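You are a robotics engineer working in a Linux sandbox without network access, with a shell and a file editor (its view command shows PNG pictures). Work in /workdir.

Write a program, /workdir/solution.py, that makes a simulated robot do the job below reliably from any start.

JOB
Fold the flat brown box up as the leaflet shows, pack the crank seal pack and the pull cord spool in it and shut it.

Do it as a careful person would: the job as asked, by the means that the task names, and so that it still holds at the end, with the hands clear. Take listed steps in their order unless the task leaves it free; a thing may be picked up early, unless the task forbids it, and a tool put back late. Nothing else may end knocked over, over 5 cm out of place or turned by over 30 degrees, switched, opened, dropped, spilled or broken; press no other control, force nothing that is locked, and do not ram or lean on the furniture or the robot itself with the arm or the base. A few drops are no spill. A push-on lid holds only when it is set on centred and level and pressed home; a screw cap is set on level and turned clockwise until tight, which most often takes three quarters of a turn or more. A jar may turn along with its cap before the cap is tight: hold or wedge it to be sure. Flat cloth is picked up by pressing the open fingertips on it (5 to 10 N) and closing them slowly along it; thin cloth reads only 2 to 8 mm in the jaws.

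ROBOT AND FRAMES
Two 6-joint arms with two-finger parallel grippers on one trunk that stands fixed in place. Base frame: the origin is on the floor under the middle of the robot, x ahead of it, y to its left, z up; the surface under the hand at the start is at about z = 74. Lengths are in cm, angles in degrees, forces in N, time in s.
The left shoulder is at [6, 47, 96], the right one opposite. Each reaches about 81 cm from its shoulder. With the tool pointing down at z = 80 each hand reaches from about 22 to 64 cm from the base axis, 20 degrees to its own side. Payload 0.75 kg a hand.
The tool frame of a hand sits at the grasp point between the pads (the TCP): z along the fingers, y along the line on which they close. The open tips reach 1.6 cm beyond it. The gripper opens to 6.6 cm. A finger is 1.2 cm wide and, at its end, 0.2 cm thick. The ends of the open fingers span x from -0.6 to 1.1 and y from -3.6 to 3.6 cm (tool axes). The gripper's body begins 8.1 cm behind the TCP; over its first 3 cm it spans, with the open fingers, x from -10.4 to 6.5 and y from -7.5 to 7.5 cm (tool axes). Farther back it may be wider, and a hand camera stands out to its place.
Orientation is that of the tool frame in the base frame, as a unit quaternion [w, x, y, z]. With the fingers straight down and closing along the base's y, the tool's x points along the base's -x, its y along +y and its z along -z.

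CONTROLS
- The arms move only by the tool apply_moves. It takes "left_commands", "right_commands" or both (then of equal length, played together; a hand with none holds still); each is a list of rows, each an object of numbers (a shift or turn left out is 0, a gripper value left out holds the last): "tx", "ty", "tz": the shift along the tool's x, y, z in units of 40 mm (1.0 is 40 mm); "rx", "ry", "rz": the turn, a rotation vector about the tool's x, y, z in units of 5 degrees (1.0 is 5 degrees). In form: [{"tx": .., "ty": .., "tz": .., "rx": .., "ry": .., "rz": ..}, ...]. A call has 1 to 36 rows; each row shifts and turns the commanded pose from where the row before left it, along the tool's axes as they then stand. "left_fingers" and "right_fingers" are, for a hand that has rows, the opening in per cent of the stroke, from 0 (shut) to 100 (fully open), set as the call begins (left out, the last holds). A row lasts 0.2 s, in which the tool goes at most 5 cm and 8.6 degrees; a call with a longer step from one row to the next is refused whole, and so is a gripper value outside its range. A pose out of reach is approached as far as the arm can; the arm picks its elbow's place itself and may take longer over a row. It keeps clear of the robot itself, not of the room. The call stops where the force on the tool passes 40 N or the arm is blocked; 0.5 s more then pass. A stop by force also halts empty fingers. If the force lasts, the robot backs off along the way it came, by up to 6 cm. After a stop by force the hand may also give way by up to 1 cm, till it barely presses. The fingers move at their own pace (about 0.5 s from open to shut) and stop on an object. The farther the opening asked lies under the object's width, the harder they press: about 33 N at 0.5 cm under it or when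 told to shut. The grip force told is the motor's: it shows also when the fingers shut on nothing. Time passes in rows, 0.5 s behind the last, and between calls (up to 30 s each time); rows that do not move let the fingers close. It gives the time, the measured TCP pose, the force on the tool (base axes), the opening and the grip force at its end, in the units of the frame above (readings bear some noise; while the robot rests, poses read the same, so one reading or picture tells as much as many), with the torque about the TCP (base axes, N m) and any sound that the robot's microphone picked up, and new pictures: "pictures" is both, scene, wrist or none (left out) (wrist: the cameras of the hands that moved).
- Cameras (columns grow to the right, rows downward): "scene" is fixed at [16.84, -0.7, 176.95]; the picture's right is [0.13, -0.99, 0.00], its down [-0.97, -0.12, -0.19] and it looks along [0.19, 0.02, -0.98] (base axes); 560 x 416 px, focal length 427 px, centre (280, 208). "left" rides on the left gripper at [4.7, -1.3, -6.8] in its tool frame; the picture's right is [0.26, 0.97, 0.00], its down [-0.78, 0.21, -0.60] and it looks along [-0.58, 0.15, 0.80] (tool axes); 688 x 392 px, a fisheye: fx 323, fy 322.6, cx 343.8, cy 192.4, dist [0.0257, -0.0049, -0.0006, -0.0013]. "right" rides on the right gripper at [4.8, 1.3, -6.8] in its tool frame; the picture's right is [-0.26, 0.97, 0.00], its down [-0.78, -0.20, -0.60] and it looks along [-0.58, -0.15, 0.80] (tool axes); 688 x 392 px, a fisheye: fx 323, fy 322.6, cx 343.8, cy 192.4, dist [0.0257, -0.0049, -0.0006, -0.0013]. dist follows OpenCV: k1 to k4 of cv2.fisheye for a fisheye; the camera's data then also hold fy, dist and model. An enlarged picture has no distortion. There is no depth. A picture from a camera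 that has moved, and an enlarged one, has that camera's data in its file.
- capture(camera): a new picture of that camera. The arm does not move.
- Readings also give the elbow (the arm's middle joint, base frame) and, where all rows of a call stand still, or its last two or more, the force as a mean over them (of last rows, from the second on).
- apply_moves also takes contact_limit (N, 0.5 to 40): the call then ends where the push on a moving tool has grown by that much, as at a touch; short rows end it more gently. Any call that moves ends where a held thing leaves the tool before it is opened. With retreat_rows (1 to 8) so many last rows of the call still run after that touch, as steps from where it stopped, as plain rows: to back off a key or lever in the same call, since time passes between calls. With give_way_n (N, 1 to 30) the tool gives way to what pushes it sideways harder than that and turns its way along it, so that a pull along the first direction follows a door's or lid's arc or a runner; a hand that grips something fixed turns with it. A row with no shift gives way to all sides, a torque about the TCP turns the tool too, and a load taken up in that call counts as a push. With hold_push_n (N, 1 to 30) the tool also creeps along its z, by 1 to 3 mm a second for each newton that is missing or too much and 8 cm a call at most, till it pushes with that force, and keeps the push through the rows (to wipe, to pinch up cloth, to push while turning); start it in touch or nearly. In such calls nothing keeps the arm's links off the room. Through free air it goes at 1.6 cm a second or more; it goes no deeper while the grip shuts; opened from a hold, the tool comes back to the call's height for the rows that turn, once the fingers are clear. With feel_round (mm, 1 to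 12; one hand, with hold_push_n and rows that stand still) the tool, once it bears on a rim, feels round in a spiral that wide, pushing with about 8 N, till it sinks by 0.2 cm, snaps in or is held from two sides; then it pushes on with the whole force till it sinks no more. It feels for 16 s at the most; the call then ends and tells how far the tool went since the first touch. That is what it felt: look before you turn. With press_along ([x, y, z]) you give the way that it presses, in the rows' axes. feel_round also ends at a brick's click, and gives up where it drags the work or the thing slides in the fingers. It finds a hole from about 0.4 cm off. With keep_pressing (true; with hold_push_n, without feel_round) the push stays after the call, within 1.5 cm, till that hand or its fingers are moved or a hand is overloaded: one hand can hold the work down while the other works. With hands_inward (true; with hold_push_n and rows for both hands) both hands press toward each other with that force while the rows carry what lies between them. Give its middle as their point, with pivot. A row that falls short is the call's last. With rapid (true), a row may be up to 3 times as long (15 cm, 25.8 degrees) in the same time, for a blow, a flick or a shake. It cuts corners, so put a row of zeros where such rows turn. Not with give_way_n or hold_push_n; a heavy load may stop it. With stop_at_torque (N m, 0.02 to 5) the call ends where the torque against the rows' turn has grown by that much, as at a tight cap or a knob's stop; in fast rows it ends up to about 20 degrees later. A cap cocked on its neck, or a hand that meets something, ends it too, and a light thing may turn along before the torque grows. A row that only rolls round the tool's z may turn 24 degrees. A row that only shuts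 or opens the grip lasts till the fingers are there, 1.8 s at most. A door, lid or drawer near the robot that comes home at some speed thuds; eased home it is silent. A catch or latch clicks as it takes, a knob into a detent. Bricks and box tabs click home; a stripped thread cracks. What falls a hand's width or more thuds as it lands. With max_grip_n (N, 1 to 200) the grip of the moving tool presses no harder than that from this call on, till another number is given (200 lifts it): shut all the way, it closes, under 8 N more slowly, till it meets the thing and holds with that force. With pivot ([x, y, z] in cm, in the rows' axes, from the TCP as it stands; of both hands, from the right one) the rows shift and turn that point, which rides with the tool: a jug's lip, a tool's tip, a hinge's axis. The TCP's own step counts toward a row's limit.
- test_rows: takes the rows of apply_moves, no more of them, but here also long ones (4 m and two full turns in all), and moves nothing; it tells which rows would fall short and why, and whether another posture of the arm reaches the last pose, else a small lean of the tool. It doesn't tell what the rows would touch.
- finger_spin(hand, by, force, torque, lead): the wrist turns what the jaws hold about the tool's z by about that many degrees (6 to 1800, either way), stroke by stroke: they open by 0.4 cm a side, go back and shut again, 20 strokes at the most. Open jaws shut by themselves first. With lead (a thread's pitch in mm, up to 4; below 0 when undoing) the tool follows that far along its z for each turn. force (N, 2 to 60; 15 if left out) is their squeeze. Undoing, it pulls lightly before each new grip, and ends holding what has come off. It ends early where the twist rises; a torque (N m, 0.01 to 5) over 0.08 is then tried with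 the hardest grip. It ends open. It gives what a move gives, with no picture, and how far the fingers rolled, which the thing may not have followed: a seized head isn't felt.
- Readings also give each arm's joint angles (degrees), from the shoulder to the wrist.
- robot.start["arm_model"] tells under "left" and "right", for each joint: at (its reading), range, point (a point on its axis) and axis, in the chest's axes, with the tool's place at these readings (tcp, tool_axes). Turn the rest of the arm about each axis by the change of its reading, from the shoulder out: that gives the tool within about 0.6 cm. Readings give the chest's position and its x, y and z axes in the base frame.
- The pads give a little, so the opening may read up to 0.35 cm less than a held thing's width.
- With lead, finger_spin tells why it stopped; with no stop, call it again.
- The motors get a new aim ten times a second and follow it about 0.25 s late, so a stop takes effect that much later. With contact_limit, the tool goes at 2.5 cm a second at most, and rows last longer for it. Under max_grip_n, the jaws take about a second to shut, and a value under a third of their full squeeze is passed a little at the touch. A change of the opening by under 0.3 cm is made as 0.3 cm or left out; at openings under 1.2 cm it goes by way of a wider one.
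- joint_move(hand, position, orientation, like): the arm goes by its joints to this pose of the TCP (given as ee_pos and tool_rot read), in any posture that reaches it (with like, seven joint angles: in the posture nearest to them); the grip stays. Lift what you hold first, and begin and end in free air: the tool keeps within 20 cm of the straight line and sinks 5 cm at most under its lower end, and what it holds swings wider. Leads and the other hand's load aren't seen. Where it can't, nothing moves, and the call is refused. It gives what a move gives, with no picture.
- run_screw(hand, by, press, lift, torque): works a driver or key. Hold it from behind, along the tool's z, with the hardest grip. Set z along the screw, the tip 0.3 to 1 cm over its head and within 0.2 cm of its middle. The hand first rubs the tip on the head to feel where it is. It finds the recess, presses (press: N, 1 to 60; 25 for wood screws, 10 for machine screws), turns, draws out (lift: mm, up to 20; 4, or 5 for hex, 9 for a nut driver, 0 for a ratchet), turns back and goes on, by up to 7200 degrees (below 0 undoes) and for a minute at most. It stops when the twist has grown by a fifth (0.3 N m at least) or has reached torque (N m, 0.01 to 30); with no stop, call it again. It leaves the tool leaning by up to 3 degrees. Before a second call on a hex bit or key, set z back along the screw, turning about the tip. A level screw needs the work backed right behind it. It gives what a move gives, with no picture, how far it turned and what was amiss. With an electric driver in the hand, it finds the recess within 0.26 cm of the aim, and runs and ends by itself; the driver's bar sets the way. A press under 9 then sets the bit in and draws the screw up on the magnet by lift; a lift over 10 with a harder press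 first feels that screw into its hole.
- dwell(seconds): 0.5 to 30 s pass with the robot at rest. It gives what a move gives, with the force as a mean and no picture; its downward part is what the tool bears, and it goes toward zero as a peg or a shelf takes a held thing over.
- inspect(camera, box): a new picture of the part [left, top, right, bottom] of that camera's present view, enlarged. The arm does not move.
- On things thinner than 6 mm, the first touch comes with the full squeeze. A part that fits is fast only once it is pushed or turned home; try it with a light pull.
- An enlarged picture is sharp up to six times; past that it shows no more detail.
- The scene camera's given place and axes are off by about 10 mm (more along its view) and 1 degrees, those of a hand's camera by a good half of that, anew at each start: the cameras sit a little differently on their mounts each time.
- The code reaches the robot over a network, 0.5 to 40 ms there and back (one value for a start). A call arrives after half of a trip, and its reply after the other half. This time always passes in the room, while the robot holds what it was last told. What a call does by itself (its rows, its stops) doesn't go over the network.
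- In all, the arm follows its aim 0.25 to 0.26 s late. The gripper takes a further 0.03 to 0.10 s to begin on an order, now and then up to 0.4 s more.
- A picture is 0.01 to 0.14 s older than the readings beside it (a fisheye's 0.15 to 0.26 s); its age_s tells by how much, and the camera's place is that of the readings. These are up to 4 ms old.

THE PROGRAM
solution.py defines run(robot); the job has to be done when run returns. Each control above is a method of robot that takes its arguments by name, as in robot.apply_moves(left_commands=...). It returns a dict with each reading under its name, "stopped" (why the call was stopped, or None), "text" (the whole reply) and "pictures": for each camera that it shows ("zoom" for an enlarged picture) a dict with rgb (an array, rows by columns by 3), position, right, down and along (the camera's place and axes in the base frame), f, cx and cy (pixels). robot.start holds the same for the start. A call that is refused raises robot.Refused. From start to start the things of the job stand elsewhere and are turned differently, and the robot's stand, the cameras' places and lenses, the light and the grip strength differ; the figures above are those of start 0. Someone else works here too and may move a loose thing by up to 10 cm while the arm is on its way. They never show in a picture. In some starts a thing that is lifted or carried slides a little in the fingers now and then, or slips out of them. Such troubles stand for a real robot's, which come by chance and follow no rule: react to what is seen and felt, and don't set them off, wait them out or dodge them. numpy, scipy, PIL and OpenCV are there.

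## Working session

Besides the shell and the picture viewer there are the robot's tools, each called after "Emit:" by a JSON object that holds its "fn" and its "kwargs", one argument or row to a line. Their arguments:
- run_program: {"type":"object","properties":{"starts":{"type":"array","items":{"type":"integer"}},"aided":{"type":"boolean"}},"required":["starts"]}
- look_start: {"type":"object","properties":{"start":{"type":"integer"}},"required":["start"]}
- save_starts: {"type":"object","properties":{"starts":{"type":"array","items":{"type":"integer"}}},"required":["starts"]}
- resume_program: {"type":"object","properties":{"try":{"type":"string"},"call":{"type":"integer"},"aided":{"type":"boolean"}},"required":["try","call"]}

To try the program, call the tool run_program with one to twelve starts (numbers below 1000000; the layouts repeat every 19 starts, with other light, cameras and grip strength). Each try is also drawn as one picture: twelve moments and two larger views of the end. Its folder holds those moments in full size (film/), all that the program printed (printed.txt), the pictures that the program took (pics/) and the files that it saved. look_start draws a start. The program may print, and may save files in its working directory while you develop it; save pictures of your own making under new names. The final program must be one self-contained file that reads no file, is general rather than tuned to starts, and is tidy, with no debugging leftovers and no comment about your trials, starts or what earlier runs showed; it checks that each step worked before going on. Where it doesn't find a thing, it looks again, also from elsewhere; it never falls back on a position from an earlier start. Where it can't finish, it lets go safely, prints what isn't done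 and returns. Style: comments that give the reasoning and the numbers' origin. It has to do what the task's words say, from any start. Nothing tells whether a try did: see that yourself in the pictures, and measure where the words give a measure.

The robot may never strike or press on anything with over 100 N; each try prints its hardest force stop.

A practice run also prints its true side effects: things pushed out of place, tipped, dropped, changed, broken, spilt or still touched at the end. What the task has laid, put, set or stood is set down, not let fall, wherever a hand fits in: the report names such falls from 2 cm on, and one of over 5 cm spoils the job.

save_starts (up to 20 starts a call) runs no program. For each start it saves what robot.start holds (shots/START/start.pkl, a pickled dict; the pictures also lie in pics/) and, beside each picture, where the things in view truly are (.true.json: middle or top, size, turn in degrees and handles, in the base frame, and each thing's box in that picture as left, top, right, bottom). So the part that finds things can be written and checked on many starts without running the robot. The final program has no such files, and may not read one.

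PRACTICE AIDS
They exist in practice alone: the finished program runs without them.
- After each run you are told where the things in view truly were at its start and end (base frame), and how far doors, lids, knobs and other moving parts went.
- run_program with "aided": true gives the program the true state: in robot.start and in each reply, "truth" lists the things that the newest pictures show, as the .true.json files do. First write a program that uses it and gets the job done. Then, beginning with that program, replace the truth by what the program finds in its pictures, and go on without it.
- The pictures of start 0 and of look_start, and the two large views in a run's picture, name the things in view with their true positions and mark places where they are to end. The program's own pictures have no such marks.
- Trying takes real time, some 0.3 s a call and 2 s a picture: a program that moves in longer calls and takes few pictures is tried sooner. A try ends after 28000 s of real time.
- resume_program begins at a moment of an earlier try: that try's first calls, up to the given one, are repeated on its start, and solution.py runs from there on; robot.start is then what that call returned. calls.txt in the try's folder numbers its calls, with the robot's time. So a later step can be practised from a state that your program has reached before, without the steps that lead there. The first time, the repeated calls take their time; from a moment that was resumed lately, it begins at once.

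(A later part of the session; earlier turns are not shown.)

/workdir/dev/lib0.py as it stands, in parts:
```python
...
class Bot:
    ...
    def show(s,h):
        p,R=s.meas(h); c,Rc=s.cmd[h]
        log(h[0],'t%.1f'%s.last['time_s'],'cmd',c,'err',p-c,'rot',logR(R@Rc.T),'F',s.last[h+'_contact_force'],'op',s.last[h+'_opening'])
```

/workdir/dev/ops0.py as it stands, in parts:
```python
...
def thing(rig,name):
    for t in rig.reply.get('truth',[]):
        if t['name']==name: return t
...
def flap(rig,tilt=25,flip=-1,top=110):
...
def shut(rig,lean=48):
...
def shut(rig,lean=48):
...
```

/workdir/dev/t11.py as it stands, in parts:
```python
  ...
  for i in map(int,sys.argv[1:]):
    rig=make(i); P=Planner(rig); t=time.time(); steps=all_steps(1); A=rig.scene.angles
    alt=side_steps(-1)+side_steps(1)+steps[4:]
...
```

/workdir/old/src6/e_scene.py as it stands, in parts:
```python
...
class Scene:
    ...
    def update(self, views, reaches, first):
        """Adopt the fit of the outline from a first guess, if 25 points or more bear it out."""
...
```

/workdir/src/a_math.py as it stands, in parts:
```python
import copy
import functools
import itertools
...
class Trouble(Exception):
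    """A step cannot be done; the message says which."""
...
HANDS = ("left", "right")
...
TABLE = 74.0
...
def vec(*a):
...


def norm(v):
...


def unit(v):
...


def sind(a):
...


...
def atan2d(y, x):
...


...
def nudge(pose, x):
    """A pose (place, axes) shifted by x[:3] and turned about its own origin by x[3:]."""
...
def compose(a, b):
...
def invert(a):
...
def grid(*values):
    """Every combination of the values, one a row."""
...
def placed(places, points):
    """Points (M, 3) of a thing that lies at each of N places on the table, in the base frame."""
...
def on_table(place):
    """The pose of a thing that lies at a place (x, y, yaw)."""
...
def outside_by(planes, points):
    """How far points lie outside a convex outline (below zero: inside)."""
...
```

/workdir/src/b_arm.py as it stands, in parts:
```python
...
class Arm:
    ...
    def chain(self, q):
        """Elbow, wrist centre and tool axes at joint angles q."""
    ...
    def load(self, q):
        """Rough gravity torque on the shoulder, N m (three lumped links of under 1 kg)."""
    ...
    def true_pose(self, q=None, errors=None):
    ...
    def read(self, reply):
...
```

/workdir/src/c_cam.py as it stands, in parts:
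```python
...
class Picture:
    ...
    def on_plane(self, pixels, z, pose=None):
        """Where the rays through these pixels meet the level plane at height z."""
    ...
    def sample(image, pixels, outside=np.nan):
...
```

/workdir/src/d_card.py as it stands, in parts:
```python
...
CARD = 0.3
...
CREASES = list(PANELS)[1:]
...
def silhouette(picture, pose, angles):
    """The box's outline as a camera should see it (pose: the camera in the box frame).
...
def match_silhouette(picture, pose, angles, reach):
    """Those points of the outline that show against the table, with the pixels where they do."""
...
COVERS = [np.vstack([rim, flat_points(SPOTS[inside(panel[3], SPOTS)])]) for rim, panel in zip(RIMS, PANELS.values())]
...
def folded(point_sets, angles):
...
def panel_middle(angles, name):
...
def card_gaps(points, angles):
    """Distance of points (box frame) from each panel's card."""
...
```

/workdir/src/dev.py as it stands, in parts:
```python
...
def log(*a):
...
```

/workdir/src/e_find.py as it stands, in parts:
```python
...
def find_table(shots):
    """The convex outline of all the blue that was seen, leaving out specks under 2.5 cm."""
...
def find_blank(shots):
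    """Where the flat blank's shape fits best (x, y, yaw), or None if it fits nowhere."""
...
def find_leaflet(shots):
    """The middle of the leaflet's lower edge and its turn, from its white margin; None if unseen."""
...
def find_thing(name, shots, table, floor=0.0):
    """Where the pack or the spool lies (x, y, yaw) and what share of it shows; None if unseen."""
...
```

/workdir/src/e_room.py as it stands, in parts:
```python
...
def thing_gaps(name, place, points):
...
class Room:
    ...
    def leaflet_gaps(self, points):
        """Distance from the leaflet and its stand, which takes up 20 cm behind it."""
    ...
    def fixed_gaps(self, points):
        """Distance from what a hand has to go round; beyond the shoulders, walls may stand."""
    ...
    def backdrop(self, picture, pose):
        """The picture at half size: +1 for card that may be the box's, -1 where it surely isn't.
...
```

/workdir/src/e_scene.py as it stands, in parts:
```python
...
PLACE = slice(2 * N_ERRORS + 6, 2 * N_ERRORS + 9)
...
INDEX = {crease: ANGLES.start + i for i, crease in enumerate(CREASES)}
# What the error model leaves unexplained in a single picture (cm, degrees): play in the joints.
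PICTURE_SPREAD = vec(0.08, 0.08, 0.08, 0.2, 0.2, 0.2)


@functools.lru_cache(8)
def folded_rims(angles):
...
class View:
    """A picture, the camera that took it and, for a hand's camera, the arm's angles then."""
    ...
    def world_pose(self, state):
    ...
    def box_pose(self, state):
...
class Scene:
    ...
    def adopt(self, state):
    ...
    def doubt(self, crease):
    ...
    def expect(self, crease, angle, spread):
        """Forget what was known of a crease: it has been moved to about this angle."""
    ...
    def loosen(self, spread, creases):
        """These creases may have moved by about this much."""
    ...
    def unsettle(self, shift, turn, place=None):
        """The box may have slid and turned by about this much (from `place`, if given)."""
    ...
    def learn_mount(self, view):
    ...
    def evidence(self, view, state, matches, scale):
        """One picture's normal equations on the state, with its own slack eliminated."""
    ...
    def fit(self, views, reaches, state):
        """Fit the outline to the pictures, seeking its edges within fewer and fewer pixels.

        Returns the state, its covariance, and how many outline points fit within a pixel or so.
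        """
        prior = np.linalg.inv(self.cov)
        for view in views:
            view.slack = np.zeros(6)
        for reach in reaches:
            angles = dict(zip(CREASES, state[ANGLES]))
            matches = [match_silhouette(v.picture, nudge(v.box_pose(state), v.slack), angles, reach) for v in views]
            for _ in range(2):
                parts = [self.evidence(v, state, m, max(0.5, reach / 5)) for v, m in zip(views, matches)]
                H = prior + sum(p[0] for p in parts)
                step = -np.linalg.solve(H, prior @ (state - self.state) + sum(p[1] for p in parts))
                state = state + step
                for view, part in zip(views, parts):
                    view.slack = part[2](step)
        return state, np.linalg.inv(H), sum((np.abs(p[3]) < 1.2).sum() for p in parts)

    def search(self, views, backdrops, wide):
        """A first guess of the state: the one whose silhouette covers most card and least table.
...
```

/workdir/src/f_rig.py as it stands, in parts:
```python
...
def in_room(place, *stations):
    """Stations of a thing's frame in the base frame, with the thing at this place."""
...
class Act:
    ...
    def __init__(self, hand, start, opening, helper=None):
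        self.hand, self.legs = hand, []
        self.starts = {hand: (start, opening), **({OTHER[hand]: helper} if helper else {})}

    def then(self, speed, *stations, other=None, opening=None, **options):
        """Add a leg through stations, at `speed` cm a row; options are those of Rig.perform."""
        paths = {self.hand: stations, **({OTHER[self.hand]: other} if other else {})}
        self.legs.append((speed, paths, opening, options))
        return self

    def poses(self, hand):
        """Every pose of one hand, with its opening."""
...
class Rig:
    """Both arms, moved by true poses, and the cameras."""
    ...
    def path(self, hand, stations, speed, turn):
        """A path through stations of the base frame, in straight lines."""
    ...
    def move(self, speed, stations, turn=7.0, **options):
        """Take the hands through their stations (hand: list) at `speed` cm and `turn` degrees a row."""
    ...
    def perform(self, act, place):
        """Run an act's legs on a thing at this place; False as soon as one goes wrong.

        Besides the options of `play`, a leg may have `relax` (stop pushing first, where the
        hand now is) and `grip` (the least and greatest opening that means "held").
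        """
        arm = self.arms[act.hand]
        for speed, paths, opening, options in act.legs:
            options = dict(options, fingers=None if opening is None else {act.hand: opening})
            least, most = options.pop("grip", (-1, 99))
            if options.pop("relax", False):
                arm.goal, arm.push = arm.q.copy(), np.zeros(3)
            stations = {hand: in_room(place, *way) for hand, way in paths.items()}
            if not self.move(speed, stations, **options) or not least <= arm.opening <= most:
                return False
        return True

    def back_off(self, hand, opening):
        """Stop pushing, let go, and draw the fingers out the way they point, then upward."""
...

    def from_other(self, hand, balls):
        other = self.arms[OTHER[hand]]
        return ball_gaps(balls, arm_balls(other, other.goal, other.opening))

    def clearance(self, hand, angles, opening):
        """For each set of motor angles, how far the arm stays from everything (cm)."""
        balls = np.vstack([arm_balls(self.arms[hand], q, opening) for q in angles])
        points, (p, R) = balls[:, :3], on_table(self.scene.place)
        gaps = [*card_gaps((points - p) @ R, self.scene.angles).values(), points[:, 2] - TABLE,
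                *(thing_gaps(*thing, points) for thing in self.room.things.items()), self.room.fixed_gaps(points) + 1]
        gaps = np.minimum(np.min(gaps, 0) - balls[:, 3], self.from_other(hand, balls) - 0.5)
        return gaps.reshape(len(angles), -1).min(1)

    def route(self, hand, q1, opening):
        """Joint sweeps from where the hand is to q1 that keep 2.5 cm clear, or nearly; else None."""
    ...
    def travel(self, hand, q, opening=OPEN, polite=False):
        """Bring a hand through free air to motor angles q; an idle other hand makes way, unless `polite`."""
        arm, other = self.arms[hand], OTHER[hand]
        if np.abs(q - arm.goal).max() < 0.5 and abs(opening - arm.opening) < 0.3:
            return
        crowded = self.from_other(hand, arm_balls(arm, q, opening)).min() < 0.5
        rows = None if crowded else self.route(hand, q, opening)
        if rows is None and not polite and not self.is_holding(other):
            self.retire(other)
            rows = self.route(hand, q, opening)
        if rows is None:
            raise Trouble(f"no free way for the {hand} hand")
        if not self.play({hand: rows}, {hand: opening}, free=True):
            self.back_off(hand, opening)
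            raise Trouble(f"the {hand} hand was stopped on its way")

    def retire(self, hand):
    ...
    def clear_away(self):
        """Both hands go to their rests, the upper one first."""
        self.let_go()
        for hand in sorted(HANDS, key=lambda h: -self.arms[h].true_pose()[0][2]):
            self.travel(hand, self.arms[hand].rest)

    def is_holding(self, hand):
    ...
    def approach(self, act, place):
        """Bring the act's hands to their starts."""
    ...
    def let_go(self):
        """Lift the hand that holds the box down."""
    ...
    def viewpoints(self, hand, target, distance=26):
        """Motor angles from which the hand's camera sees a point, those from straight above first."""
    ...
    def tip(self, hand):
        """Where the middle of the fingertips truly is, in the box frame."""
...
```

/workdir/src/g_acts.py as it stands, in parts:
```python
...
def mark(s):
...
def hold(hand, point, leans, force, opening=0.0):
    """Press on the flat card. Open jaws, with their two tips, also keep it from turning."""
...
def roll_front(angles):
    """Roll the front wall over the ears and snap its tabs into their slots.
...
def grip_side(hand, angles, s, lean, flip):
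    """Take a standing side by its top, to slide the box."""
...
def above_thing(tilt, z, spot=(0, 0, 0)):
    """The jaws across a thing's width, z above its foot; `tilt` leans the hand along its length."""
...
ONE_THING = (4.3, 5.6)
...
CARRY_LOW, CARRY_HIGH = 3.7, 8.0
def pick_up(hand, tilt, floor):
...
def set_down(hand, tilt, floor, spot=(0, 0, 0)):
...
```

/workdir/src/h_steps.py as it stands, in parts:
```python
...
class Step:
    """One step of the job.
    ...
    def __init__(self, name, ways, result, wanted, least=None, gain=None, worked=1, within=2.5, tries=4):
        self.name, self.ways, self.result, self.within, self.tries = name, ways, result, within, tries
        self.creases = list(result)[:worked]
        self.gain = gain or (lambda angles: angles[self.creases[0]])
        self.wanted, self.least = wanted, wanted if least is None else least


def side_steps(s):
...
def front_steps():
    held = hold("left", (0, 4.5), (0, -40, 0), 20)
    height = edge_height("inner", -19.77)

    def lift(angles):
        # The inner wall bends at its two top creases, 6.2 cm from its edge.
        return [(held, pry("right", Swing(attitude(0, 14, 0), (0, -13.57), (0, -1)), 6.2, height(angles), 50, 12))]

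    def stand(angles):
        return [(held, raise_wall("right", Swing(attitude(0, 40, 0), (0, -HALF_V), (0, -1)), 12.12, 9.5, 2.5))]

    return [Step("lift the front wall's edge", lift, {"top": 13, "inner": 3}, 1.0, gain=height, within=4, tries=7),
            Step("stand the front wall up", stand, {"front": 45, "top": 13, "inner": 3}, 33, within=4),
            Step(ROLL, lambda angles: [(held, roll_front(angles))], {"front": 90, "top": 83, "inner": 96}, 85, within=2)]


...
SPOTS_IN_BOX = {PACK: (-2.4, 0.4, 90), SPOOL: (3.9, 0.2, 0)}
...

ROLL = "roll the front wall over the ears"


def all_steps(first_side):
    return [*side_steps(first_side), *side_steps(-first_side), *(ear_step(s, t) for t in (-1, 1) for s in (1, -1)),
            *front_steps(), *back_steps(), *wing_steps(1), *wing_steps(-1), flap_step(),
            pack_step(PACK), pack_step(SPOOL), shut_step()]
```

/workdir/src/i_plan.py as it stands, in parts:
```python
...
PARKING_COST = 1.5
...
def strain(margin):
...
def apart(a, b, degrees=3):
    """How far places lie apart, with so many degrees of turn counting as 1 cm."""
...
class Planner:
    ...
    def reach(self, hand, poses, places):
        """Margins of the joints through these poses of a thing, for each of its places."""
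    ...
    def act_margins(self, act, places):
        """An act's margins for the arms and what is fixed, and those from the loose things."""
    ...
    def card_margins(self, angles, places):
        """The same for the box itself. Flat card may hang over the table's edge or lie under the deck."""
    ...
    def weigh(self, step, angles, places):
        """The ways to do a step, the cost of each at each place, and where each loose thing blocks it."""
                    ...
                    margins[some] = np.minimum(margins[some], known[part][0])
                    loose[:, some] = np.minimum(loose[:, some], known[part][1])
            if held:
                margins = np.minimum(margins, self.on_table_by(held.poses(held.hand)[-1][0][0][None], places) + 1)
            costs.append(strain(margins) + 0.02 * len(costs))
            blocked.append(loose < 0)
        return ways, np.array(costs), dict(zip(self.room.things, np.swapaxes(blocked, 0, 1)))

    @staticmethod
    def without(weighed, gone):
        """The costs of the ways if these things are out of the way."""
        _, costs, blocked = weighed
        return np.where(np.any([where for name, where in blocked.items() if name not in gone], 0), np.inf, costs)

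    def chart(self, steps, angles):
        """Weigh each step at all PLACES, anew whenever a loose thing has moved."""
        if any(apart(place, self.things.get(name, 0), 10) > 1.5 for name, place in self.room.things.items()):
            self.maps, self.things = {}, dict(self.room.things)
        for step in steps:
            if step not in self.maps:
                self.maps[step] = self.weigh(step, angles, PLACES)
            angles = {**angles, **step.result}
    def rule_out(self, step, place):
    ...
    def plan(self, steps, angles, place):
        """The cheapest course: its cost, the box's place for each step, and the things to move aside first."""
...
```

```bash
cd /workdir && cat > src/j_eyes.py <<'E'
from i_plan import *  #dev


# ---------------------------------------------------------------- looking

# Points to look at when searching the table; each picture takes in some 25 cm round its point.
SEARCH_POINTS = ((36, 10), (34, -18), (50, -15), (34, 32), (48, 12), (34, -38))


class Eyes:
    """Keeps track of the box and the two things, and looks from elsewhere when they don't show."""

    def __init__(self, rig):
        self.rig, self.scene, self.room = rig, rig.scene, rig.room
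        self.first = {c: View(c, rig.robot.start["pictures"][c], rig.arms.get(c)) for c in (*HANDS, "scene")}

    def tour(self, *points):
        """Views of the table: by the fixed camera with the hands aside, then by the hands' cameras."""
        self.rig.clear_away()
        yield self.rig.views("scene")
        for x, y in (*points, *SEARCH_POINTS):
            hand = "left" if y > 8 else "right"
            self.rig.retire(OTHER[hand])
            if self.go_to_view((hand, q) for q in self.rig.viewpoints(hand, vec(x, y, TABLE), 32)):
                yield self.rig.views("scene", hand)

    def go_to_view(self, options):
        """Take the first of some viewpoints (hand, motor angles) to which there is a way; returns its hand."""
        for hand, q in itertools.islice(options, 4):
            if self.rig.route(hand, q, OPEN):
                self.rig.travel(hand, q)
                return hand

    def survey(self):
        """Find everything, and measure the arms' errors on the flat blank."""
        rig, room, shots = self.rig, self.room, []
        unmounted = [hand for hand in HANDS if not self.scene.learn_mount(self.first[hand])]
        room.leaflet = find_leaflet(rig.shots([self.first["scene"]]))
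        for views in self.tour():
            shots += rig.shots(views)
            room.table, place = find_table(shots), find_blank(shots)
            if room.table and place is not None:
                self.scene.state[PLACE] = place
                if self.recognise(views, WIDE_REACHES):
                    break
        else:
            raise Trouble("the flat box is nowhere to be seen")
        seen = views + [view for hand in HANDS for view in self.calibrate(hand, hand in unmounted)]
        rig.clear_away()
        seen += rig.views("scene")
        room.table = find_table(rig.shots(seen))
        leaflet = find_leaflet(rig.shots(seen[-1:]))
        room.leaflet = room.leaflet if leaflet is None else leaflet
        for name in CORNERS:
            self.find(name, seen[-1:])

    def calibrate(self, hand, unmounted):
        """Five pictures of the blank, each from where it tells most, bring a hand's error under 2 mm."""
        self.rig.retire(OTHER[hand])
        targets = placed(self.scene.place[None], vec((0, -12, 0), (0, 3, 0), (0, 20, 0)))[0]
        options, good = self.promises([hand], targets), []
        for _ in range(8):
            known = np.linalg.inv(self.scene.cov)
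            options.sort(key=lambda option: -np.linalg.slogdet(known + option[1])[1])
            if self.go_to_view(where for where, _ in options):
                views = self.rig.views(hand)
                unmounted = unmounted and not self.scene.learn_mount(views[0])
                good += views * self.recognise(views, WIDE_REACHES)
            options = options[1:]
            if len(good) == 5:
                break
        if len(good) < 3:
            raise Trouble(f"the {hand} hand's camera does not make out the box")
        return good

    def promises(self, hands, targets):
        """Viewpoints (hand, motor angles) on these targets, each with the information that it should give."""
        found, state = [], self.scene.state
        for hand, target in itertools.product(hands, targets):
            for q in self.rig.viewpoints(hand, target):
                view = copy.copy(self.first[hand])
                view.q, picture = q, view.picture
                outline = silhouette(picture, view.box_pose(state), self.scene.angles)
                # Only what stands out against the table counts, and not what the black fingers hide.
                behind = picture.on_plane(outline[2], TABLE, view.world_pose(state))
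                clear = ((outside_by(self.room.table, behind) < 0) & (self.room.leaflet_gaps(behind) > 0)
                         & (picture.sample(picture.light, outline[2]) > 110))
                found.append(((hand, q), self.scene.evidence(view, state, [part[clear] for part in outline], 0.5)[0]))
        return found

    def recognise(self, views, reaches=REACHES):
        """Bring the box's place and creases up to date; False if these pictures don't show it."""
        scene, known = self.scene, self.scene.cov.copy()
        backdrops = [self.room.backdrop(*shot) for shot in self.rig.shots(views)]
        # The box is sought as expected, then as moved by someone, at last with other creases too.
        for surprise in range(3):
            if surprise == 1:
                scene.unsettle(8, 25)
            if surprise == 2:
                scene.loosen(15, CREASES)
            state, cov, fitting = scene.fit(views, reaches, scene.search(views, backdrops, surprise > 0))
            misfit = scene.misfit(views, backdrops, state)
            seen(self, views, state, cov, surprise, fitting, misfit)  #dev
            if fitting >= 25 and misfit < 0.04:
                scene.adopt(state)
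                scene.cov = cov
                return True
        scene.cov = known
        return False

    def look(self, *hands):
        """Look at the box with the fixed camera and these hands'; True if all is where it was thought to be."""
        before, things = self.scene.place.copy(), dict(self.room.things)
        self.scene.unsettle(0.35, 1)
        views = self.rig.views("scene", *hands)
        if not self.recognise(views):
            if not any(self.recognise(views) for views in self.tour(before[:2])):
                raise Trouble("the box cannot be made out")
            return False
        for name, old in things.items():
            new = self.spot(name, views[:1], 0.45)
            if new is not None and apart(new, old, 10) > 1.5:
                self.room.things[name] = new
        if apart(self.scene.place, before) > 1.3:
            self.rig.let_go()
            return False
        return all(self.room.things[name] is old for name, old in things.items())

    def measure(self, creases, within):
        """Look at creases from up to three better viewpoints, till they are known to within so many degrees."""
        for _ in range(3):
            worst = max(creases, key=self.scene.doubt)
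            if self.scene.doubt(worst) <= within:
                return
            self.rig.clear_away()
            target = placed(self.scene.place[None], panel_middle(self.scene.angles, worst)[None])[0]
            known, i = np.linalg.inv(self.scene.cov), INDEX[worst]
            options = sorted(self.promises(HANDS, target), key=lambda option: np.linalg.inv(known + option[1])[i, i])
            hand = self.go_to_view(where for where, _ in options)
            if hand:
                self.recognise(self.rig.views("scene", hand))

    def floor(self, place):
        """How far over the table a thing lies at this place: it may be on card."""
        p, R = on_table(self.scene.place)
        gaps = card_gaps((vec(*place[:2], TABLE + CARD)[None] - p) @ R, self.scene.angles)
        return CARD if min(gaps.values()) < 0.2 else 0.0

    def spot(self, name, views, share=0.25):
        """Where these views show a thing, with its turn taken as near as can be to the last; or None."""
        old = self.room.things.get(name)
        found = find_thing(name, self.rig.shots(views), self.room.table, 0 if old is None else self.floor(old))
        spotted(self, name, views, found)  #dev
        if found and found[1] > share:
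            place = found[0]
            if old is not None:
                place[2] = old[2] + (name == PACK) * ((place[2] - old[2] + 90) % 180 - 90)
            return place

    def find(self, name, views):
        """Find a thing in these views, else all over the table. True if the first views showed it."""
        points = [place[:2] for place in (self.room.things.get(name), self.scene.place) if place is not None]
        for attempt in itertools.chain([views], self.tour(*points)):
            place = self.spot(name, attempt)
            if place is not None:
                self.room.things[name] = place
                return attempt is views
        raise Trouble(f"the {name} is nowhere to be seen")
E
cat > src/k_move.py <<'E'
from j_eyes import *  #dev


# ---------------------------------------------------------------- sliding and carrying

def glide(*places):
    """Places along straight lines through the given ones, about 0.7 cm or 2 degrees apart."""
    legs = [np.linspace(a, b, int(apart(a, b) / 0.7) + 2)[1:] for a, b in zip(places, places[1:])]
    return np.vstack([places[0], *legs])


class Porter:
    """Slides the box and carries the two things."""

    def __init__(self, rig, eyes, planner):
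        self.rig, self.eyes, self.planner = rig, eyes, planner
        self.scene, self.room = rig.scene, rig.room

    def handles(self):
        """Ways to take hold of the box so as to slide it, each with one act for every hand used."""
        angles, handles = self.scene.angles, []
        for lean, s, hand, flip in itertools.product((0, 22), (1, -1), HANDS, (1, -1)):
            if angles["side" + mark(s)] > 80:
                act = grip_side(hand, angles, s, lean, flip)
                balls = act.balls(hand)
                gaps = card_gaps(balls[:, :3], angles)
                if all((gap - balls[:, 3]).min() > 0.5 for panel, gap in gaps.items() if panel != "side" + mark(s)):
                    handles.append([act])
        if max(angles["front"], angles["top"], angles["back"], angles["flap"]) < 5:
            # Fingertips hold flat card better than the table does; two of them also turn it.
            for (left, right), (u, v) in itertools.product(((19, -4), (11, -11), (4, -17)), ((0, 15), (15, 30), (-12, 20))):
                handles.append([hold("left", (0, left), (u, -v, 0), 7), hold("right", (0, right), (u, v, 0), 7)])
        return handles

    def choose_slide(self, target):
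        """The handle and the way that get nearest to the target, and the things that lie in that way."""
        place, options = self.scene.place.copy(), []
        middle = (place + target) / 2
        corners = ([], [(*place[:2], target[2])], [(*target[:2], place[2])], [(*middle[:2], place[2]), (*middle[:2], target[2])])
        handles = self.handles()
        for corner in corners:
            way = glide(place, *map(vec, corner), target)
            # What is tight already where the box lies may stay so, but must not get tighter.
            card, card_loose = (m - np.minimum(m[..., :1] - 0.1, 0) for m in self.planner.card_margins(self.scene.angles, way))
            for number, acts in enumerate(handles):
                margins, loose = zip((np.where(card < 0, -1, 9), card_loose), *(self.planner.act_margins(act, way) for act in acts))
                margins, loose = np.min(margins, 0), np.min(loose, 0)
                count = np.r_[margins < 0, True].argmax()
                if count > 1:
                    blocking = [name for name, m in zip(self.room.things, loose) if m[:count].min() < 0]
                    cost = (0.4 * apart(way[count - 1], target) + 0.3 * strain(margins[:count].min()) + 0.005 * count
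                            + PARKING_COST * len(blocking) + 0.5 * len(acts) + 0.005 * number)
                    options.append((cost, acts, way[:count], blocking))
        return min(options, key=lambda option: option[0])[1:] if options else (None, [place], [])

    def slide(self, target, later):
        """Slide the box toward a target; False if it can't be brought nearer. `later` are the places after that."""
        rig = self.rig
        acts, way, blocking = self.choose_slide(target)
        log("SLIDE", self.scene.place, "->", target, way[-1], len(way), acts and [(a.hand, a.poses(a.hand)[-1][0][0]) for a in acts], blocking)  #dev
        if apart(way[-1], target) > max(apart(way[0], target) - 2, 0.1):
            return False
        if blocking:
            self.park(blocking[0], [*way[::4], *later])
            return True
        rig.let_go()
        for act in acts:
            rig.approach(act, way[0])
        if not self.eyes.look(*(act.hand for act in acts)):
            return True
        way += np.linspace(1, 0, len(way))[:, None] * (self.scene.place - way[0])
        stations = {}
        for act in acts:
            rig.perform(act, way[0])
            poses, pushes = zip(*(in_room(place, act.last)[0] for place in way))
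            # Dragged card takes about 2.5 N along the way; a gripped box next to nothing.
            stations[act.hand] = [(pose, push + 2.5 * push.any() * unit(pose[0] - before[0] + 1e-6))
                                  for before, pose, push in zip(poses, poses[1:], pushes[1:])]
        arrived = rig.move(5, stations)
        self.scene.unsettle(1, 3, way[-1] if arrived else None)
        if not arrived:
            raise Trouble("sliding the box was stopped")
        rig.move(1, {act.hand: [(stations[act.hand][-1][0], np.zeros(3))] for act in acts},
                 fingers={act.hand: act.starts[act.hand][1] for act in acts}, wait=2)
        rig.move(1.5, {act.hand: in_room(way[-1], act.starts[act.hand][0]) for act in acts})
        self.eyes.look(*(act.hand for act in acts))
        return True

    def choose_carry(self, name, goals):
        """The hand, its tilt and the stations that take a thing to one of the goals (x, y, yaw, cost)."""
        start, options = self.room.things[name], []
        grips = start[2] + vec(0, 180) if name == PACK else np.arange(0, 360, 30)
        ends = np.array([((*start[:2], yaw), (x, y, yaw + (turn + flip - yaw + 180) % 360 - 180))
                         for x, y, turn, _ in goals for yaw in grips for flip in (0, 180)])
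        costs = np.repeat(goals[:, 3], 2 * len(grips)) + 0.003 * np.abs(ends[:, 1, 2] - ends[:, 0, 2])
        ways = np.linspace(ends[:, 0], ends[:, 1], 26, axis=1)
        for hand, tilt in itertools.product(HANDS, (0, 15, -15, 30, -30)):
            poses = [(above_thing(tilt, z)[0], OPEN) for z in (0.4, CARRY_HIGH + 1)]
            margins = self.planner.reach(hand, poses, ways.reshape(-1, 3)).reshape(len(ways), -1).min(1)
            options += [(cost, hand, tilt, way) for cost, way in zip(costs + strain(margins) + 0.01 * abs(tilt), ways) if cost < np.inf]
        card = placed(self.scene.place[None], np.vstack(folded(COVERS, self.scene.angles)))[0]
        standing = np.vstack([card[card[:, 2] > TABLE + 1.5], (999, 0, 0)])
        for _, hand, tilt, way in sorted(options, key=lambda option: option[0])[:150]:
            heights = np.interp(cdist(way[:, :2], standing[:, :2]).min(1), (8, 14), (CARRY_HIGH, CARRY_LOW))
            stations = [in_room(place, above_thing(tilt, z))[0] for place, z in zip(way, heights)]
            ends = [in_room(way[i], above_thing(tilt, z))[0] for i in (0, -1) for z in (1.3, CARRY_HIGH)]
            angles = [self.rig.arms[hand].ik(pose) - self.rig.arms[hand].errors[:6] for pose, _ in ends + stations[::3]]
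            if self.rig.clearance(hand, angles, OPEN, name).min() > 0.6:
                return hand, tilt, way, stations
        return None

    def carry(self, name, goals):
        """Take a thing to one of the goals and look where it has come to lie; False if no hand can."""
        rig, eyes = self.rig, self.eyes
        rig.let_go()
        for _ in range(5):
            choice = self.choose_carry(name, goals)
            if choice is None:
                return False
            hand, tilt, way, stations = choice
            log("CARRY", name, hand, tilt, way[0], way[-1])  #dev
            planned = self.room.things[name]
            take = pick_up(hand, tilt, eyes.floor(way[0]))
            rig.retire(OTHER[hand])
            rig.approach(take, way[0])
            # Someone may have moved it meanwhile.
            if eyes.find(name, rig.views("scene", hand)) and apart(self.room.things[name], planned, 8) < 0.8:
                break
        else:
            raise Trouble(f"the {name} does not stay where it is seen")
        start = way[0] + self.room.things[name] - planned
        rig.perform(take, start)
        # If the way is stopped with the thing still in the hand, it goes back to where it lay.
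        end = way[-1] if rig.move(2, {hand: stations}) else start
        if rig.arms[hand].opening > ONE_THING[0]:
            if end is start:
                rig.move(1.5, {hand: in_room(start, above_thing(tilt, CARRY_HIGH))})
            self.room.things[name] = end
            rig.perform(set_down(hand, tilt, eyes.floor(end)), end)
        else:
            rig.back_off(hand, OPEN)
        eyes.find(name, rig.views("scene", hand))
        return True

    def park(self, name, places):
        """Set a thing down where the blank leaves it alone at all of these places and between them."""
        size = np.linalg.norm(CORNERS[name][:, :2], axis=1).max()
        spots = grid(np.arange(24, 60, 2.5), np.arange(-46, 10, 2.5), [TABLE])
        free = [-outside_by(self.room.table, spots) - 1.5, self.room.leaflet_gaps(spots) - 3,
                *(thing_gaps(*thing, spots) - 3 for thing in self.room.things.items() if thing[0] != name)]
        # The right hand has to fetch it again, and points straight down to about 62 cm from its shoulder.
        spots = spots[(np.min(free, 0) > size) & (cdist(spots[:, :2], self.rig.arms["right"].shoulder[None, :2])[:, 0] < 62)]
        flat = np.vstack(COVERS)[::2]
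        now, later = (cdist(spots, placed(some, flat).reshape(-1, 3)).min(1) - size
                      for some in (self.scene.place[None], glide(self.scene.place, *places)[::5]))
        # Fingers work up to 5 cm outside the blank's edge.
        costs = 0.4 * np.maximum(5 - later, 0) + 0.02 * np.linalg.norm(spots[:, :2] - self.room.things[name][:2], axis=1)
        best = [i for i in np.argsort(costs) if now[i] > 1][:8]
        self.planner.parked.append(name)
        if not best or not self.carry(name, np.array([(*spots[i, :2], turn, costs[i]) for i in best for turn in (0, 60, 120)])):
            raise Trouble(f"the {name} is in the way and cannot be moved aside")
E
cat > src/l_job.py <<'E'
from k_move import *  #dev


# ---------------------------------------------------------------- the job

class Job:
    def __init__(self, robot):
        self.rig = Rig(robot)
        self.scene, self.room = self.rig.scene, self.rig.room
        self.eyes, self.planner = Eyes(self.rig), Planner(self.rig)
        self.porter = Porter(self.rig, self.eyes, self.planner)
        self.todo = all_steps()

    def begin(self):
        self.eyes.survey()
        # The leaflet leaves it free which side goes up first.
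        orders = self.todo, self.todo[2:4] + self.todo[:2] + self.todo[4:]
        self.todo = min(orders, key=lambda steps: self.planner.plan(steps, self.scene.angles, self.scene.place)[0])

    def work(self):
        while self.todo:
            step = self.todo[0]
            checkpoint(self)  #dev
            (self.pack if step.name in CORNERS else self.fold)(step)
            self.todo.pop(0)

    def attempt(self, action, *arguments):
        """Do something that may go wrong. If it does, the hands let go and the answer is None."""
        try:
            return action(*arguments) or True
        except (Trouble, self.rig.robot.Refused) as trouble:
            print("Trouble:", trouble)
            log("TROUBLE", trouble)  #dev
            self.rig.free_hands()

    def arrange(self, step):
        """Slide the box and move things aside till a step can be done; returns its ways and their costs."""
        planner, slides = self.planner, 0
        for _ in range(14):
            place, angles = self.scene.place.copy(), self.scene.angles
            cost, places, aside = planner.plan(self.todo, angles, place)
            weighed = planner.weigh(step, angles, place[None])
            costs = planner.without(weighed, [step.name])[:, 0]
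            log("PLAN", round(cost, 2), places[0], aside, costs)  #dev
            # A slide that ended near its target, or the third one, has done enough if the step is in reach.
            if costs.min() < np.inf and (places[0] is place and not aside or slides and apart(places[0], place) < 2 or slides > 2):
                return weighed[0], costs
            if cost == np.inf:
                break
            if aside:
                self.porter.park(aside[0], places)
            elif (planner.without(planner.weigh(step, angles, places[0][None]), [step.name]).min() < np.inf
                  and self.porter.slide(places[0], places)):
                slides += 1
            else:
                planner.rule_out(step, places[0])
        raise Trouble(f"no place found for the box from which to {step.name}")

    def press(self, held):
        """Hold the box down in the given way, or let it go; False if things weren't where they were thought to be."""
        rig = self.rig
        if held is not rig.holding:
            rig.let_go()
            if held:
                rig.approach(held, self.scene.place)
                if not self.eyes.look(held.hand):
                    return False
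                rig.holding = held
                rig.perform(held, self.scene.place)
        return True

    def set_up(self, step, failures):
        """Bring the box and the hands to a step's start. Returns the number of the way chosen and its act."""
        for _ in range(5):
            ways, costs = self.arrange(step)
            number = int(np.argmin([cost + 0.4 * failures.count(i) for i, cost in enumerate(costs)]))
            held, act = ways[number]
            log("WAY", number, act.hand, costs[number])  #dev
            failures.append(number)
            if self.press(held):
                self.rig.approach(act, self.scene.place)
                if self.eyes.look(*act.starts):
                    return step.ways(self.scene.angles)[number][1]
            failures.pop()
        raise Trouble("the box does not stay where it is seen")

    def gain(self, step, changes=()):
        return step.gain({**self.scene.angles, "clicks": self.rig.clicks, **dict(changes)})

    def fold(self, step):
        """Do a step of the leaflet, measure what came of it, and do it again till that is enough."""
        scene, tried = self.scene, []
        for _ in range(step.tries):
            if self.gain(step) >= step.wanted:
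                return
            act = self.attempt(self.set_up, step, tried)
            if not act:
                self.eyes.look()
                continue
            before = scene.angles
            went = self.attempt(self.rig.perform, act, scene.place)
            felt = went and step.within is None and self.gain(step, step.result) >= step.wanted
            scene.loosen(0.7, [crease for crease, angle in before.items() if angle > 5])
            scene.unsettle(0.6, 1.5)
            for crease, angle in step.result.items():
                change = angle - before[crease]
                if went and (felt or step.within):
                    scene.expect(crease, angle, 2 if felt else max(6, abs(change) / 2.5))
                else:
                    scene.expect(crease, angle - change / 2, max(6, abs(change) / 2))
            self.eyes.look(*act.starts)
            self.eyes.measure(step.creases, step.within or 8)
            log("RESULT", step.name, went, round(self.gain(step), 1))  #dev
        if self.gain(step) < step.least:
            raise Trouble(f"failed to {step.name}")

    def put_in(self, step):
        self.arrange(step)
        name, place = step.name, self.scene.place
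        u, v, turn = SPOTS_IN_BOX[name]
        if not self.porter.carry(name, vec(*placed(place[None], vec(u, v, 0)[None])[0, 0, :2], place[2] + turn, 0)[None]):
            # Out of one hand's reach of both the thing and the box: it changes hands on the table.
            self.porter.park(name, [place])

    def pack(self, step):
        """Put a thing in the box, and again if it is not then seen on its spot."""
        name = step.name
        for tries_left in reversed(range(step.tries)):
            self.attempt(self.put_in, step)
            self.eyes.look()
            p, R = compose(invert(on_table(self.scene.place)), on_table(self.room.things[name]))
            u, v, turn = SPOTS_IN_BOX[name]
            skew = (name == PACK) * abs(sind(atan2d(R[1, 0], R[0, 0]) - turn))
            corners = p + CORNERS[name] @ R.T
            log("PACKED", name, p, skew)  #dev
            # Within 1 cm of its spot it leaves room for the other thing; at the least it must clear the wings and the flap.
            clear = (np.abs(corners[:, 0]) < 7.6).all() and (np.abs(corners[:, 1] - 0.5) < 6.4).all()
            if clear and (norm(p[:2] - (u, v)) + 5 * skew < 1.2 or not tries_left or name == SPOOL):
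                del self.room.things[name]
                return
        raise Trouble(f"failed to pack the {name}")


def run(robot):
    job = Job(robot)
    if job.attempt(job.begin):
        job.attempt(job.work)
    job.attempt(job.rig.clear_away)
    if job.todo:
        print("Not done:", "; ".join(step.title for step in job.todo))
    else:
        print("The box is folded, packed and shut.")
E
python3 - <<'E'
def sub(f,a,b,n=1):
    s=open(f).read(); assert s.count(a)>=1,(f,a); open(f,'w').write(s.replace(a,b) if n==0 else s.replace(a,b,n))
f='/workdir/src/f_rig.py'
sub(f,'''        self.legs.append((speed, paths, opening, options))
        return self
''','''        self.legs.append((speed, paths, opening, options))
        self.last = stations[-1] if stations else self.last
        return self
''')
sub(f,'''        self.hand, self.legs = hand, []
''','''        self.hand, self.legs, self.last = hand, [], start
''')
sub(f,'''"""Run an act's legs on a thing at this place; False as soon as one goes wrong.''','''"""Run an act's legs on a thing at this place; Trouble as soon as one goes wrong.''')
sub(f,'''            if not self.move(speed, stations, **options) or not least <= arm.opening <= most:
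                return False
        return True
''','''            if not self.move(speed, stations, **options):
                raise Trouble(f"the {act.hand} hand was stopped ({self.reply['stopped'] or 'out of reach'})")
            if not least <= arm.opening <= most:
                raise Trouble(f"the {act.hand} hand's grip reads {arm.opening} cm")
''')
sub(f,'''    def from_other(self''','''    def free_hands(self):
        """After trouble: every hand that is at the work draws back, the one that holds the box down last."""
        for hand, arm in self.arms.items():
            if not self.is_holding(hand) and self.clearance(hand, [arm.q], arm.opening)[0] < 2:
                self.back_off(hand, OPEN if arm.opening > 3 else 3)
        self.let_go()

    def from_other(self''')
sub(f,'''    def clearance(self, hand, angles, opening):
        """For each set of motor angles, how far the arm stays from everything (cm)."""''','''    def clearance(self, hand, angles, opening, load=None):
        """For each set of motor angles, how far the arm stays from everything but its load (cm)."""''')
sub(f,'''                *(thing_gaps(*thing, points) for thing in self.room.things.items()), self.room.fixed_gaps(points) + 1]''','''                *(thing_gaps(*thing, points) for thing in self.room.things.items() if thing[0] != load),
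                self.room.fixed_gaps(points) + 1]''')
sub(f,'''            self.back_off(hand, opening)
            raise Trouble''','''            self.back_off(hand, opening)
            raise Trouble''')
f='/workdir/src/e_scene.py'
sub(f,'''PICTURE_SPREAD = vec(0.08, 0.08, 0.08, 0.2, 0.2, 0.2)
''','''PICTURE_SPREAD = vec(0.08, 0.08, 0.08, 0.2, 0.2, 0.2)
# Edges are sought within so many pixels, pass by pass; wider while the arms' errors aren't known.
REACHES, WIDE_REACHES = (8, 5, 3, 2), (24, 16, 10, 6, 4, 2.5)
''')
f='/workdir/src/h_steps.py'
sub(f,'''def all_steps(first_side):
    return [*side_steps(first_side), *side_steps(-first_side),''','''def all_steps():
    return [*side_steps(1), *side_steps(-1),''')
sub(f,'''ROLL = "roll the front wall over the ears"


''','')
sub(f,'''Step(ROLL, lambda angles: [(held, roll_front(angles))], {"front": 90, "top": 83, "inner": 96}, 85, within=2)]''','''Step("roll the front wall over the ears", lambda angles: [(held, roll_front(angles))],
                 {"front": 90, "top": 83, "inner": 96}, 2, 1, gain=lambda facts: facts["clicks"], within=None)]''')
sub(f,'''        self.creases = list(result)[:worked]
''','''        self.title = "pack the " + name if name in CORNERS else name
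        self.creases = list(result)[:worked]
''')
sub('/workdir/dev/t11.py','all_steps(1)','all_steps()')
E
```

```text
(no output)
```

```bash
cd /workdir && python3 - <<'E'
def sub(f,a,b,n=1):
    s=open(f).read(); assert s.count(a)>=1,(f,a); open(f,'w').write(s.replace(a,b) if n==0 else s.replace(a,b,n))
f='/workdir/src/i_plan.py'
sub(f,'''    @staticmethod
    def without(weighed, gone):
        """The costs of the ways if these things are out of the way."""
        _, costs, blocked = weighed
        return np.where(np.any([where for name, where in blocked.items() if name not in gone], 0), np.inf, costs)
''','''    def without(self, weighed, gone):
        """The costs of the ways if these things are out of the way."""
        _, costs, blocked = weighed
        return np.where(np.any([blocked[name] for name in self.room.things if name not in gone], 0), np.inf, costs)
''')
f='/workdir/src/j_eyes.py'
sub(f,'''            if self.rig.route(hand, q, OPEN):
                self.rig.travel(hand, q)
                return hand
''','''            with contextlib.suppress(Trouble):
                self.rig.travel(hand, q)
                return hand
''')
sub(f,'            seen(self, views','            dev_seen(self, views')
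sub(f,'        spotted(self','        dev_spotted(self')
sub('/workdir/src/a_math.py','import copy\n','import contextlib\nimport copy\n')
sub('/workdir/src/f_rig.py','''        """Both hands go to their rests, the upper one first."""
        self.let_go()
        for hand in sorted(HANDS, key=lambda h: -self.arms[h].true_pose()[0][2]):
            self.travel(hand, self.arms[hand].rest)
''','''        self.let_go()
        for hand, arm in self.arms.items():
            self.travel(hand, arm.rest)
''')
f='/workdir/src/l_job.py'
sub(f,'from which to {step.name}','from which to {step.title}')
f='/workdir/src/k_move.py'
sub(f,'''        # If the way is stopped with the thing still in the hand, it goes back to where it lay.
        end = way[-1] if rig.move(2, {hand: stations}) else start
        if rig.arms[hand].opening > ONE_THING[0]:
            if end is start:
                rig.move(1.5, {hand: in_room(start, above_thing(tilt, CARRY_HIGH))})
            self.room.things[name] = end
            rig.perform(set_down(hand, tilt, eyes.floor(end)), end)
        else:
            rig.back_off(hand, OPEN)
        eyes.find(name, rig.views("scene", hand))
        return True
''','''        try:
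            box = self.scene.place.copy()
            if not rig.move(2, {hand: stations}):
                raise Trouble(f"carrying the {name} was stopped ({rig.reply['stopped']})")
            if eyes.recognise(rig.views("scene")) and apart(self.scene.place, box) > 1:
                raise Trouble("the box has been moved")
            self.put_down(name, hand, tilt, way[-1])
        except Trouble as trouble:
            print("Trouble:", trouble)
            log("TROUBLE", trouble)  #dev
            if ONE_THING[0] < rig.arms[hand].opening < ONE_THING[1]:
                # It is still in the hand, so it goes back to where it lay.
                p, R = rig.arms[hand].true_pose()
                above = vec(p[0], p[1], TABLE + CARRY_HIGH + 1.6), R
                rig.move(1.5, {hand: [(above, np.zeros(3)), *in_room(start, above_thing(tilt, CARRY_HIGH))]})
                self.put_down(name, hand, tilt, start)
            else:
                rig.back_off(hand, OPEN)
        eyes.find(name, rig.views("scene", hand))
        return True

    def put_down(self, name, hand, tilt, place):
        self.room.things[name] = place
        self.rig.perform(set_down(hand, tilt, self.eyes.floor(place)), place)
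''')
sub(f,'''            # Someone may have moved it meanwhile.
            if eyes.find(name, rig.views("scene", hand)) and apart(self.room.things[name], planned, 8) < 0.8:
                break
''','''            # Someone may have moved it meanwhile.
            if eyes.find(name, rig.views("scene", hand)) and apart(self.room.things[name], planned, 8) < 0.8:
                break
''')
sub('/workdir/src/l_job.py','''    def put_in(self, step):
        self.arrange(step)
''','''    def put_in(self, step):
        self.rig.let_go()
        self.eyes.look()
        self.arrange(step)
''')
sub('/workdir/src/l_job.py','''            self.attempt(self.put_in, step)
            self.eyes.look()
''','''            self.attempt(self.put_in, step)
''')
E
cat > src/dev.py <<'E'
"""development hooks: logging, truth, checkpoints"""
import numpy as np,pickle,json,builtins,cv2,os,time,traceback
np.set_printoptions(precision=2,suppress=True,linewidth=250)
def log(*a):
    with open('log.txt','a') as f: print(*a,file=f)
builtins.log=log
NAMES={'front wall':'front','wall top':'top','inner wall':'inner','back wall':'back','lid wing':'wing','lid flap':'flap'}
class Proxy:
    def __init__(s,robot,n0=0):
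        s._r=robot; s.start=robot.start; s.Refused=robot.Refused; s.n=n0; s.T={}; s.A={}; s.fresh=set(); s.t=robot.start.get('time_s',0); s.note(robot.start)
    def note(s,r):
        s.t=r.get('time_s',s.t)
        for t in r.get('truth') or []:
            s.T[t['name']]=t
            if 'now' in t and t['name'].startswith('flat'):
                n=t['name'][15:]; m='+' if n.startswith('right') else '-' if n.startswith('left') else ''
                n=n.replace('right ','').replace('left ',''); n=NAMES.get(n,n)+m; s.A[n]=t['now']; s.fresh.add(n)
    def place(s,name='flat brown box'):
        t=s.T.get(name); return None if t is None else np.array([*t['centre'][:2],t['yaw']])
    def __getattr__(s,k):
        f=getattr(s._r,k)
        def call(**kw):
            s.n+=1; r=f(**kw); s.note(r); return r
        return call
def short(n): return n.replace('front ear','fe').replace('back ear','be')
def trace(rig,paths):
    from f_rig import compose,invert,on_table,TIP
    r=rig.reply; ex=[l[:200] for l in r['text'].split('\n') if not l.startswith(('left_','right_','time_s','chest','left joints','right joints','stops so','truth'))and l.strip()]
    s='#%d t%.0f n%d'%(rig.robot.n,r['time_s'],len(next(iter(paths.values()))))
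    for h in paths:
        a=rig.arms[h]; B=invert(on_table(rig.scene.place)); p,R=compose(B,a.true_pose(a.goal)); g=p+R@TIP
        s+=f' {h[0].upper()}{g} e{rig.tip(h)-g} F{np.round(B[1]@a.force).astype(int)} o{a.opening:.1f}'
    rb=rig.robot; old=getattr(rb,'oldA',{}) if 'oldA' in rb.__dict__ else {}
    ch={short(k):v for k,v in rb.A.items() if abs(v-old.get(k,0))>1}
    if ch: s+=' '+' '.join('%s=%.0f'%kv for kv in ch.items()); rb.oldA={**old,**{k:v for k,v in rb.A.items() if short(k) in ch}}
    P=rb.place()
    if P is not None and ('oldP' not in rb.__dict__ or np.abs((P-rb.oldP)/(1,1,4)).max()>.29): s+=' box%s'%P; rb.oldP=P
    log(s,*ex)
builtins.trace=trace
def overlay(v,state,name=None):
    from f_rig import silhouette,match_silhouette,nudge,CREASES,ANGLES
    pose=nudge(v.box_pose(state),v.slack); A=dict(zip(CREASES,state[ANGLES])); im=(255*(v.picture.rgb/255).clip(0,1)**.75).astype('u1')
    for x in silhouette(v.picture,pose,A)[2]: cv2.circle(im,tuple(np.int32(np.round(x))),1,(255,0,0),-1)
    for x in match_silhouette(v.picture,pose,A,2)[2]: cv2.circle(im,tuple(np.int32(np.round(x))),1,(0,255,0),-1)
    if name: os.makedirs('ov',exist_ok=True); cv2.imwrite('ov/'+name+'.jpg',im[...,::-1])
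    return im
def dev_seen(eyes,views,state,cov,surprise,fitting,misfit):
    from f_rig import PLACE,ANGLES,CREASES,INDEX
    rb=eyes.rig.robot; P=rb.place(); sd=np.sqrt(np.diag(cov))
    s='SEEN #%d %s s%d fit%d mis%.3f %s'%(rb.n,'+'.join(v.camera[0].upper() for v in views),surprise,fitting,misfit,state[PLACE])
    if P is not None: s+=' d%s'%(state[PLACE]-P)
    for c in CREASES:
        a=state[INDEX[c]]; t=rb.A.get(c); was=eyes.scene.doubt(c)
        if was>2.9 or abs(a-eyes.scene.state[INDEX[c]])>1.5 or (t is not None and abs(a-t)>2.5): s+=' %s %.1f~%.1f'%(short(c),a,sd[INDEX[c]])+('(%.1f)'%t if t is not None else '')
    log(s,'cpu%.0f'%time.process_time())
    for v in views: overlay(v,state,'%04d_%d%s'%(rb.n,surprise,v.camera))
builtins.dev_seen=dev_seen
def dev_spotted(eyes,name,views,found):
    P=eyes.rig.robot.place(name); old=eyes.room.things.get(name)
    if len(views)>1 or old is None or found and found[1]>.45 and np.linalg.norm((found[0]-old)[:2])>1:
        log('SPOT #%d'%eyes.rig.robot.n,name[-5:],'+'.join(v.camera[0].upper() for v in views),found and (found[0],round(float(found[1]),2)),P)
builtins.dev_spotted=dev_spotted
def checkpoint(job):
    rig=job.rig; rb=rig.robot; os.makedirs('cp',exist_ok=True)
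    d=dict(state=job.scene.state,cov=job.scene.cov,arms={h:a.__dict__ for h,a in rig.arms.items()},room=job.room.__dict__,clicks=rig.clicks,holding=rig.holding,todo=[s.name for s in job.todo],parked=job.planner.parked,n=rb.n,T=rb.T,A=rb.A)
    pickle.dump(d,open('cp/%d.pkl'%rb.n,'wb'))
    log('\nSTEP',job.todo[0].name,'call',rb.n,'t%.0f'%rb.t,'cpu%.0f'%time.process_time(),{short(k):round(v) for k,v in rb.A.items() if abs(v)>1})
builtins.checkpoint=checkpoint
def resume(robot,run,call):
    from l_job import Job,all_steps
    d=pickle.load(open(f'/workdir/runs/{run}/cp/{call}.pkl','rb')); rb=Proxy(robot,call); now=rb.start
    rb.start=pickle.load(open(f'/workdir/runs/{run}/start.pkl','rb')); pickle.dump(rb.start,open('start.pkl','wb'))
    job=Job(rb); rig=job.rig; rb.T={**d['T'],**rb.T}; rb.A={**d['A'],**rb.A}
    for h,a in rig.arms.items(): a.__dict__.update(d['arms'][h])
    job.scene.adopt(d['state']); job.scene.cov=d['cov']; job.room.__dict__.update(d['room']); rig.clicks=d['clicks']; rig.holding=d['holding']; job.planner.parked=d['parked']
    S={s.name:s for s in all_steps()}; job.todo=[S[n] for n in d['todo']]; return job
def main(robot,run=None,call=None,steps=None):
    import l_job
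    try:
        if run is None:
            pickle.dump({k:v for k,v in robot.start.items()},open('start.pkl','wb')); rb=Proxy(robot)
            if steps is None: return l_job.run(rb)
            job=l_job.Job(rb); job.attempt(job.begin)
        else: job=resume(robot,run,call)
        stop=len(job.todo)-(99 if steps is None else steps); real=checkpoint
        def cp(j):
            real(j)
            if len(j.todo)<=stop: raise SystemExit
        builtins.checkpoint=cp
        try: job.attempt(job.work); job.attempt(job.rig.clear_away); print('left',len(job.todo))
        except SystemExit: pass
    except Exception:
        log(traceback.format_exc()); print(traceback.format_exc()[-600:])
    finally: log('END cpu%.0f'%time.process_time())
E
cat > dev/mk.sh <<'E'
# usage: mk.sh "args of dev.main"   -> dev solution.py working on a frozen copy of src
n=$(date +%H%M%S); mkdir -p /workdir/frozen; rm -rf /workdir/frozen/$n; cp -r /workdir/src /workdir/frozen/$n
cat > /workdir/solution.py <<F
import sys
sys.path.insert(0,'/workdir/frozen/$n')
import dev
def run(robot): dev.main(robot,$1)
F
E
cat > dev/build.py <<'E'
"""concatenate src into the final one-file program"""
import glob,re,sys
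parts=[]
for f in sorted(glob.glob('/workdir/src/[a-z]_*.py')):
    parts.append(''.join(l for l in open(f) if not l.rstrip().endswith('#dev')).strip('\n'))
text=open('/workdir/src/head.txt').read()+'\n\n\n'.join(parts)+'\n'
open(sys.argv[1] if len(sys.argv)>1 else '/workdir/solution.py','w').write(text); print(len(text.splitlines()),'lines')
E
cat > src/head.txt <<'E'
"""Fold the flat box as its leaflet shows, pack the seal pack and the spool, and shut the lid."""
E
cd src && python3 -c "import dev,l_job" && python3 -m pyflakes --version 2>/dev/null; cd ..
```

```text
(no output)
```

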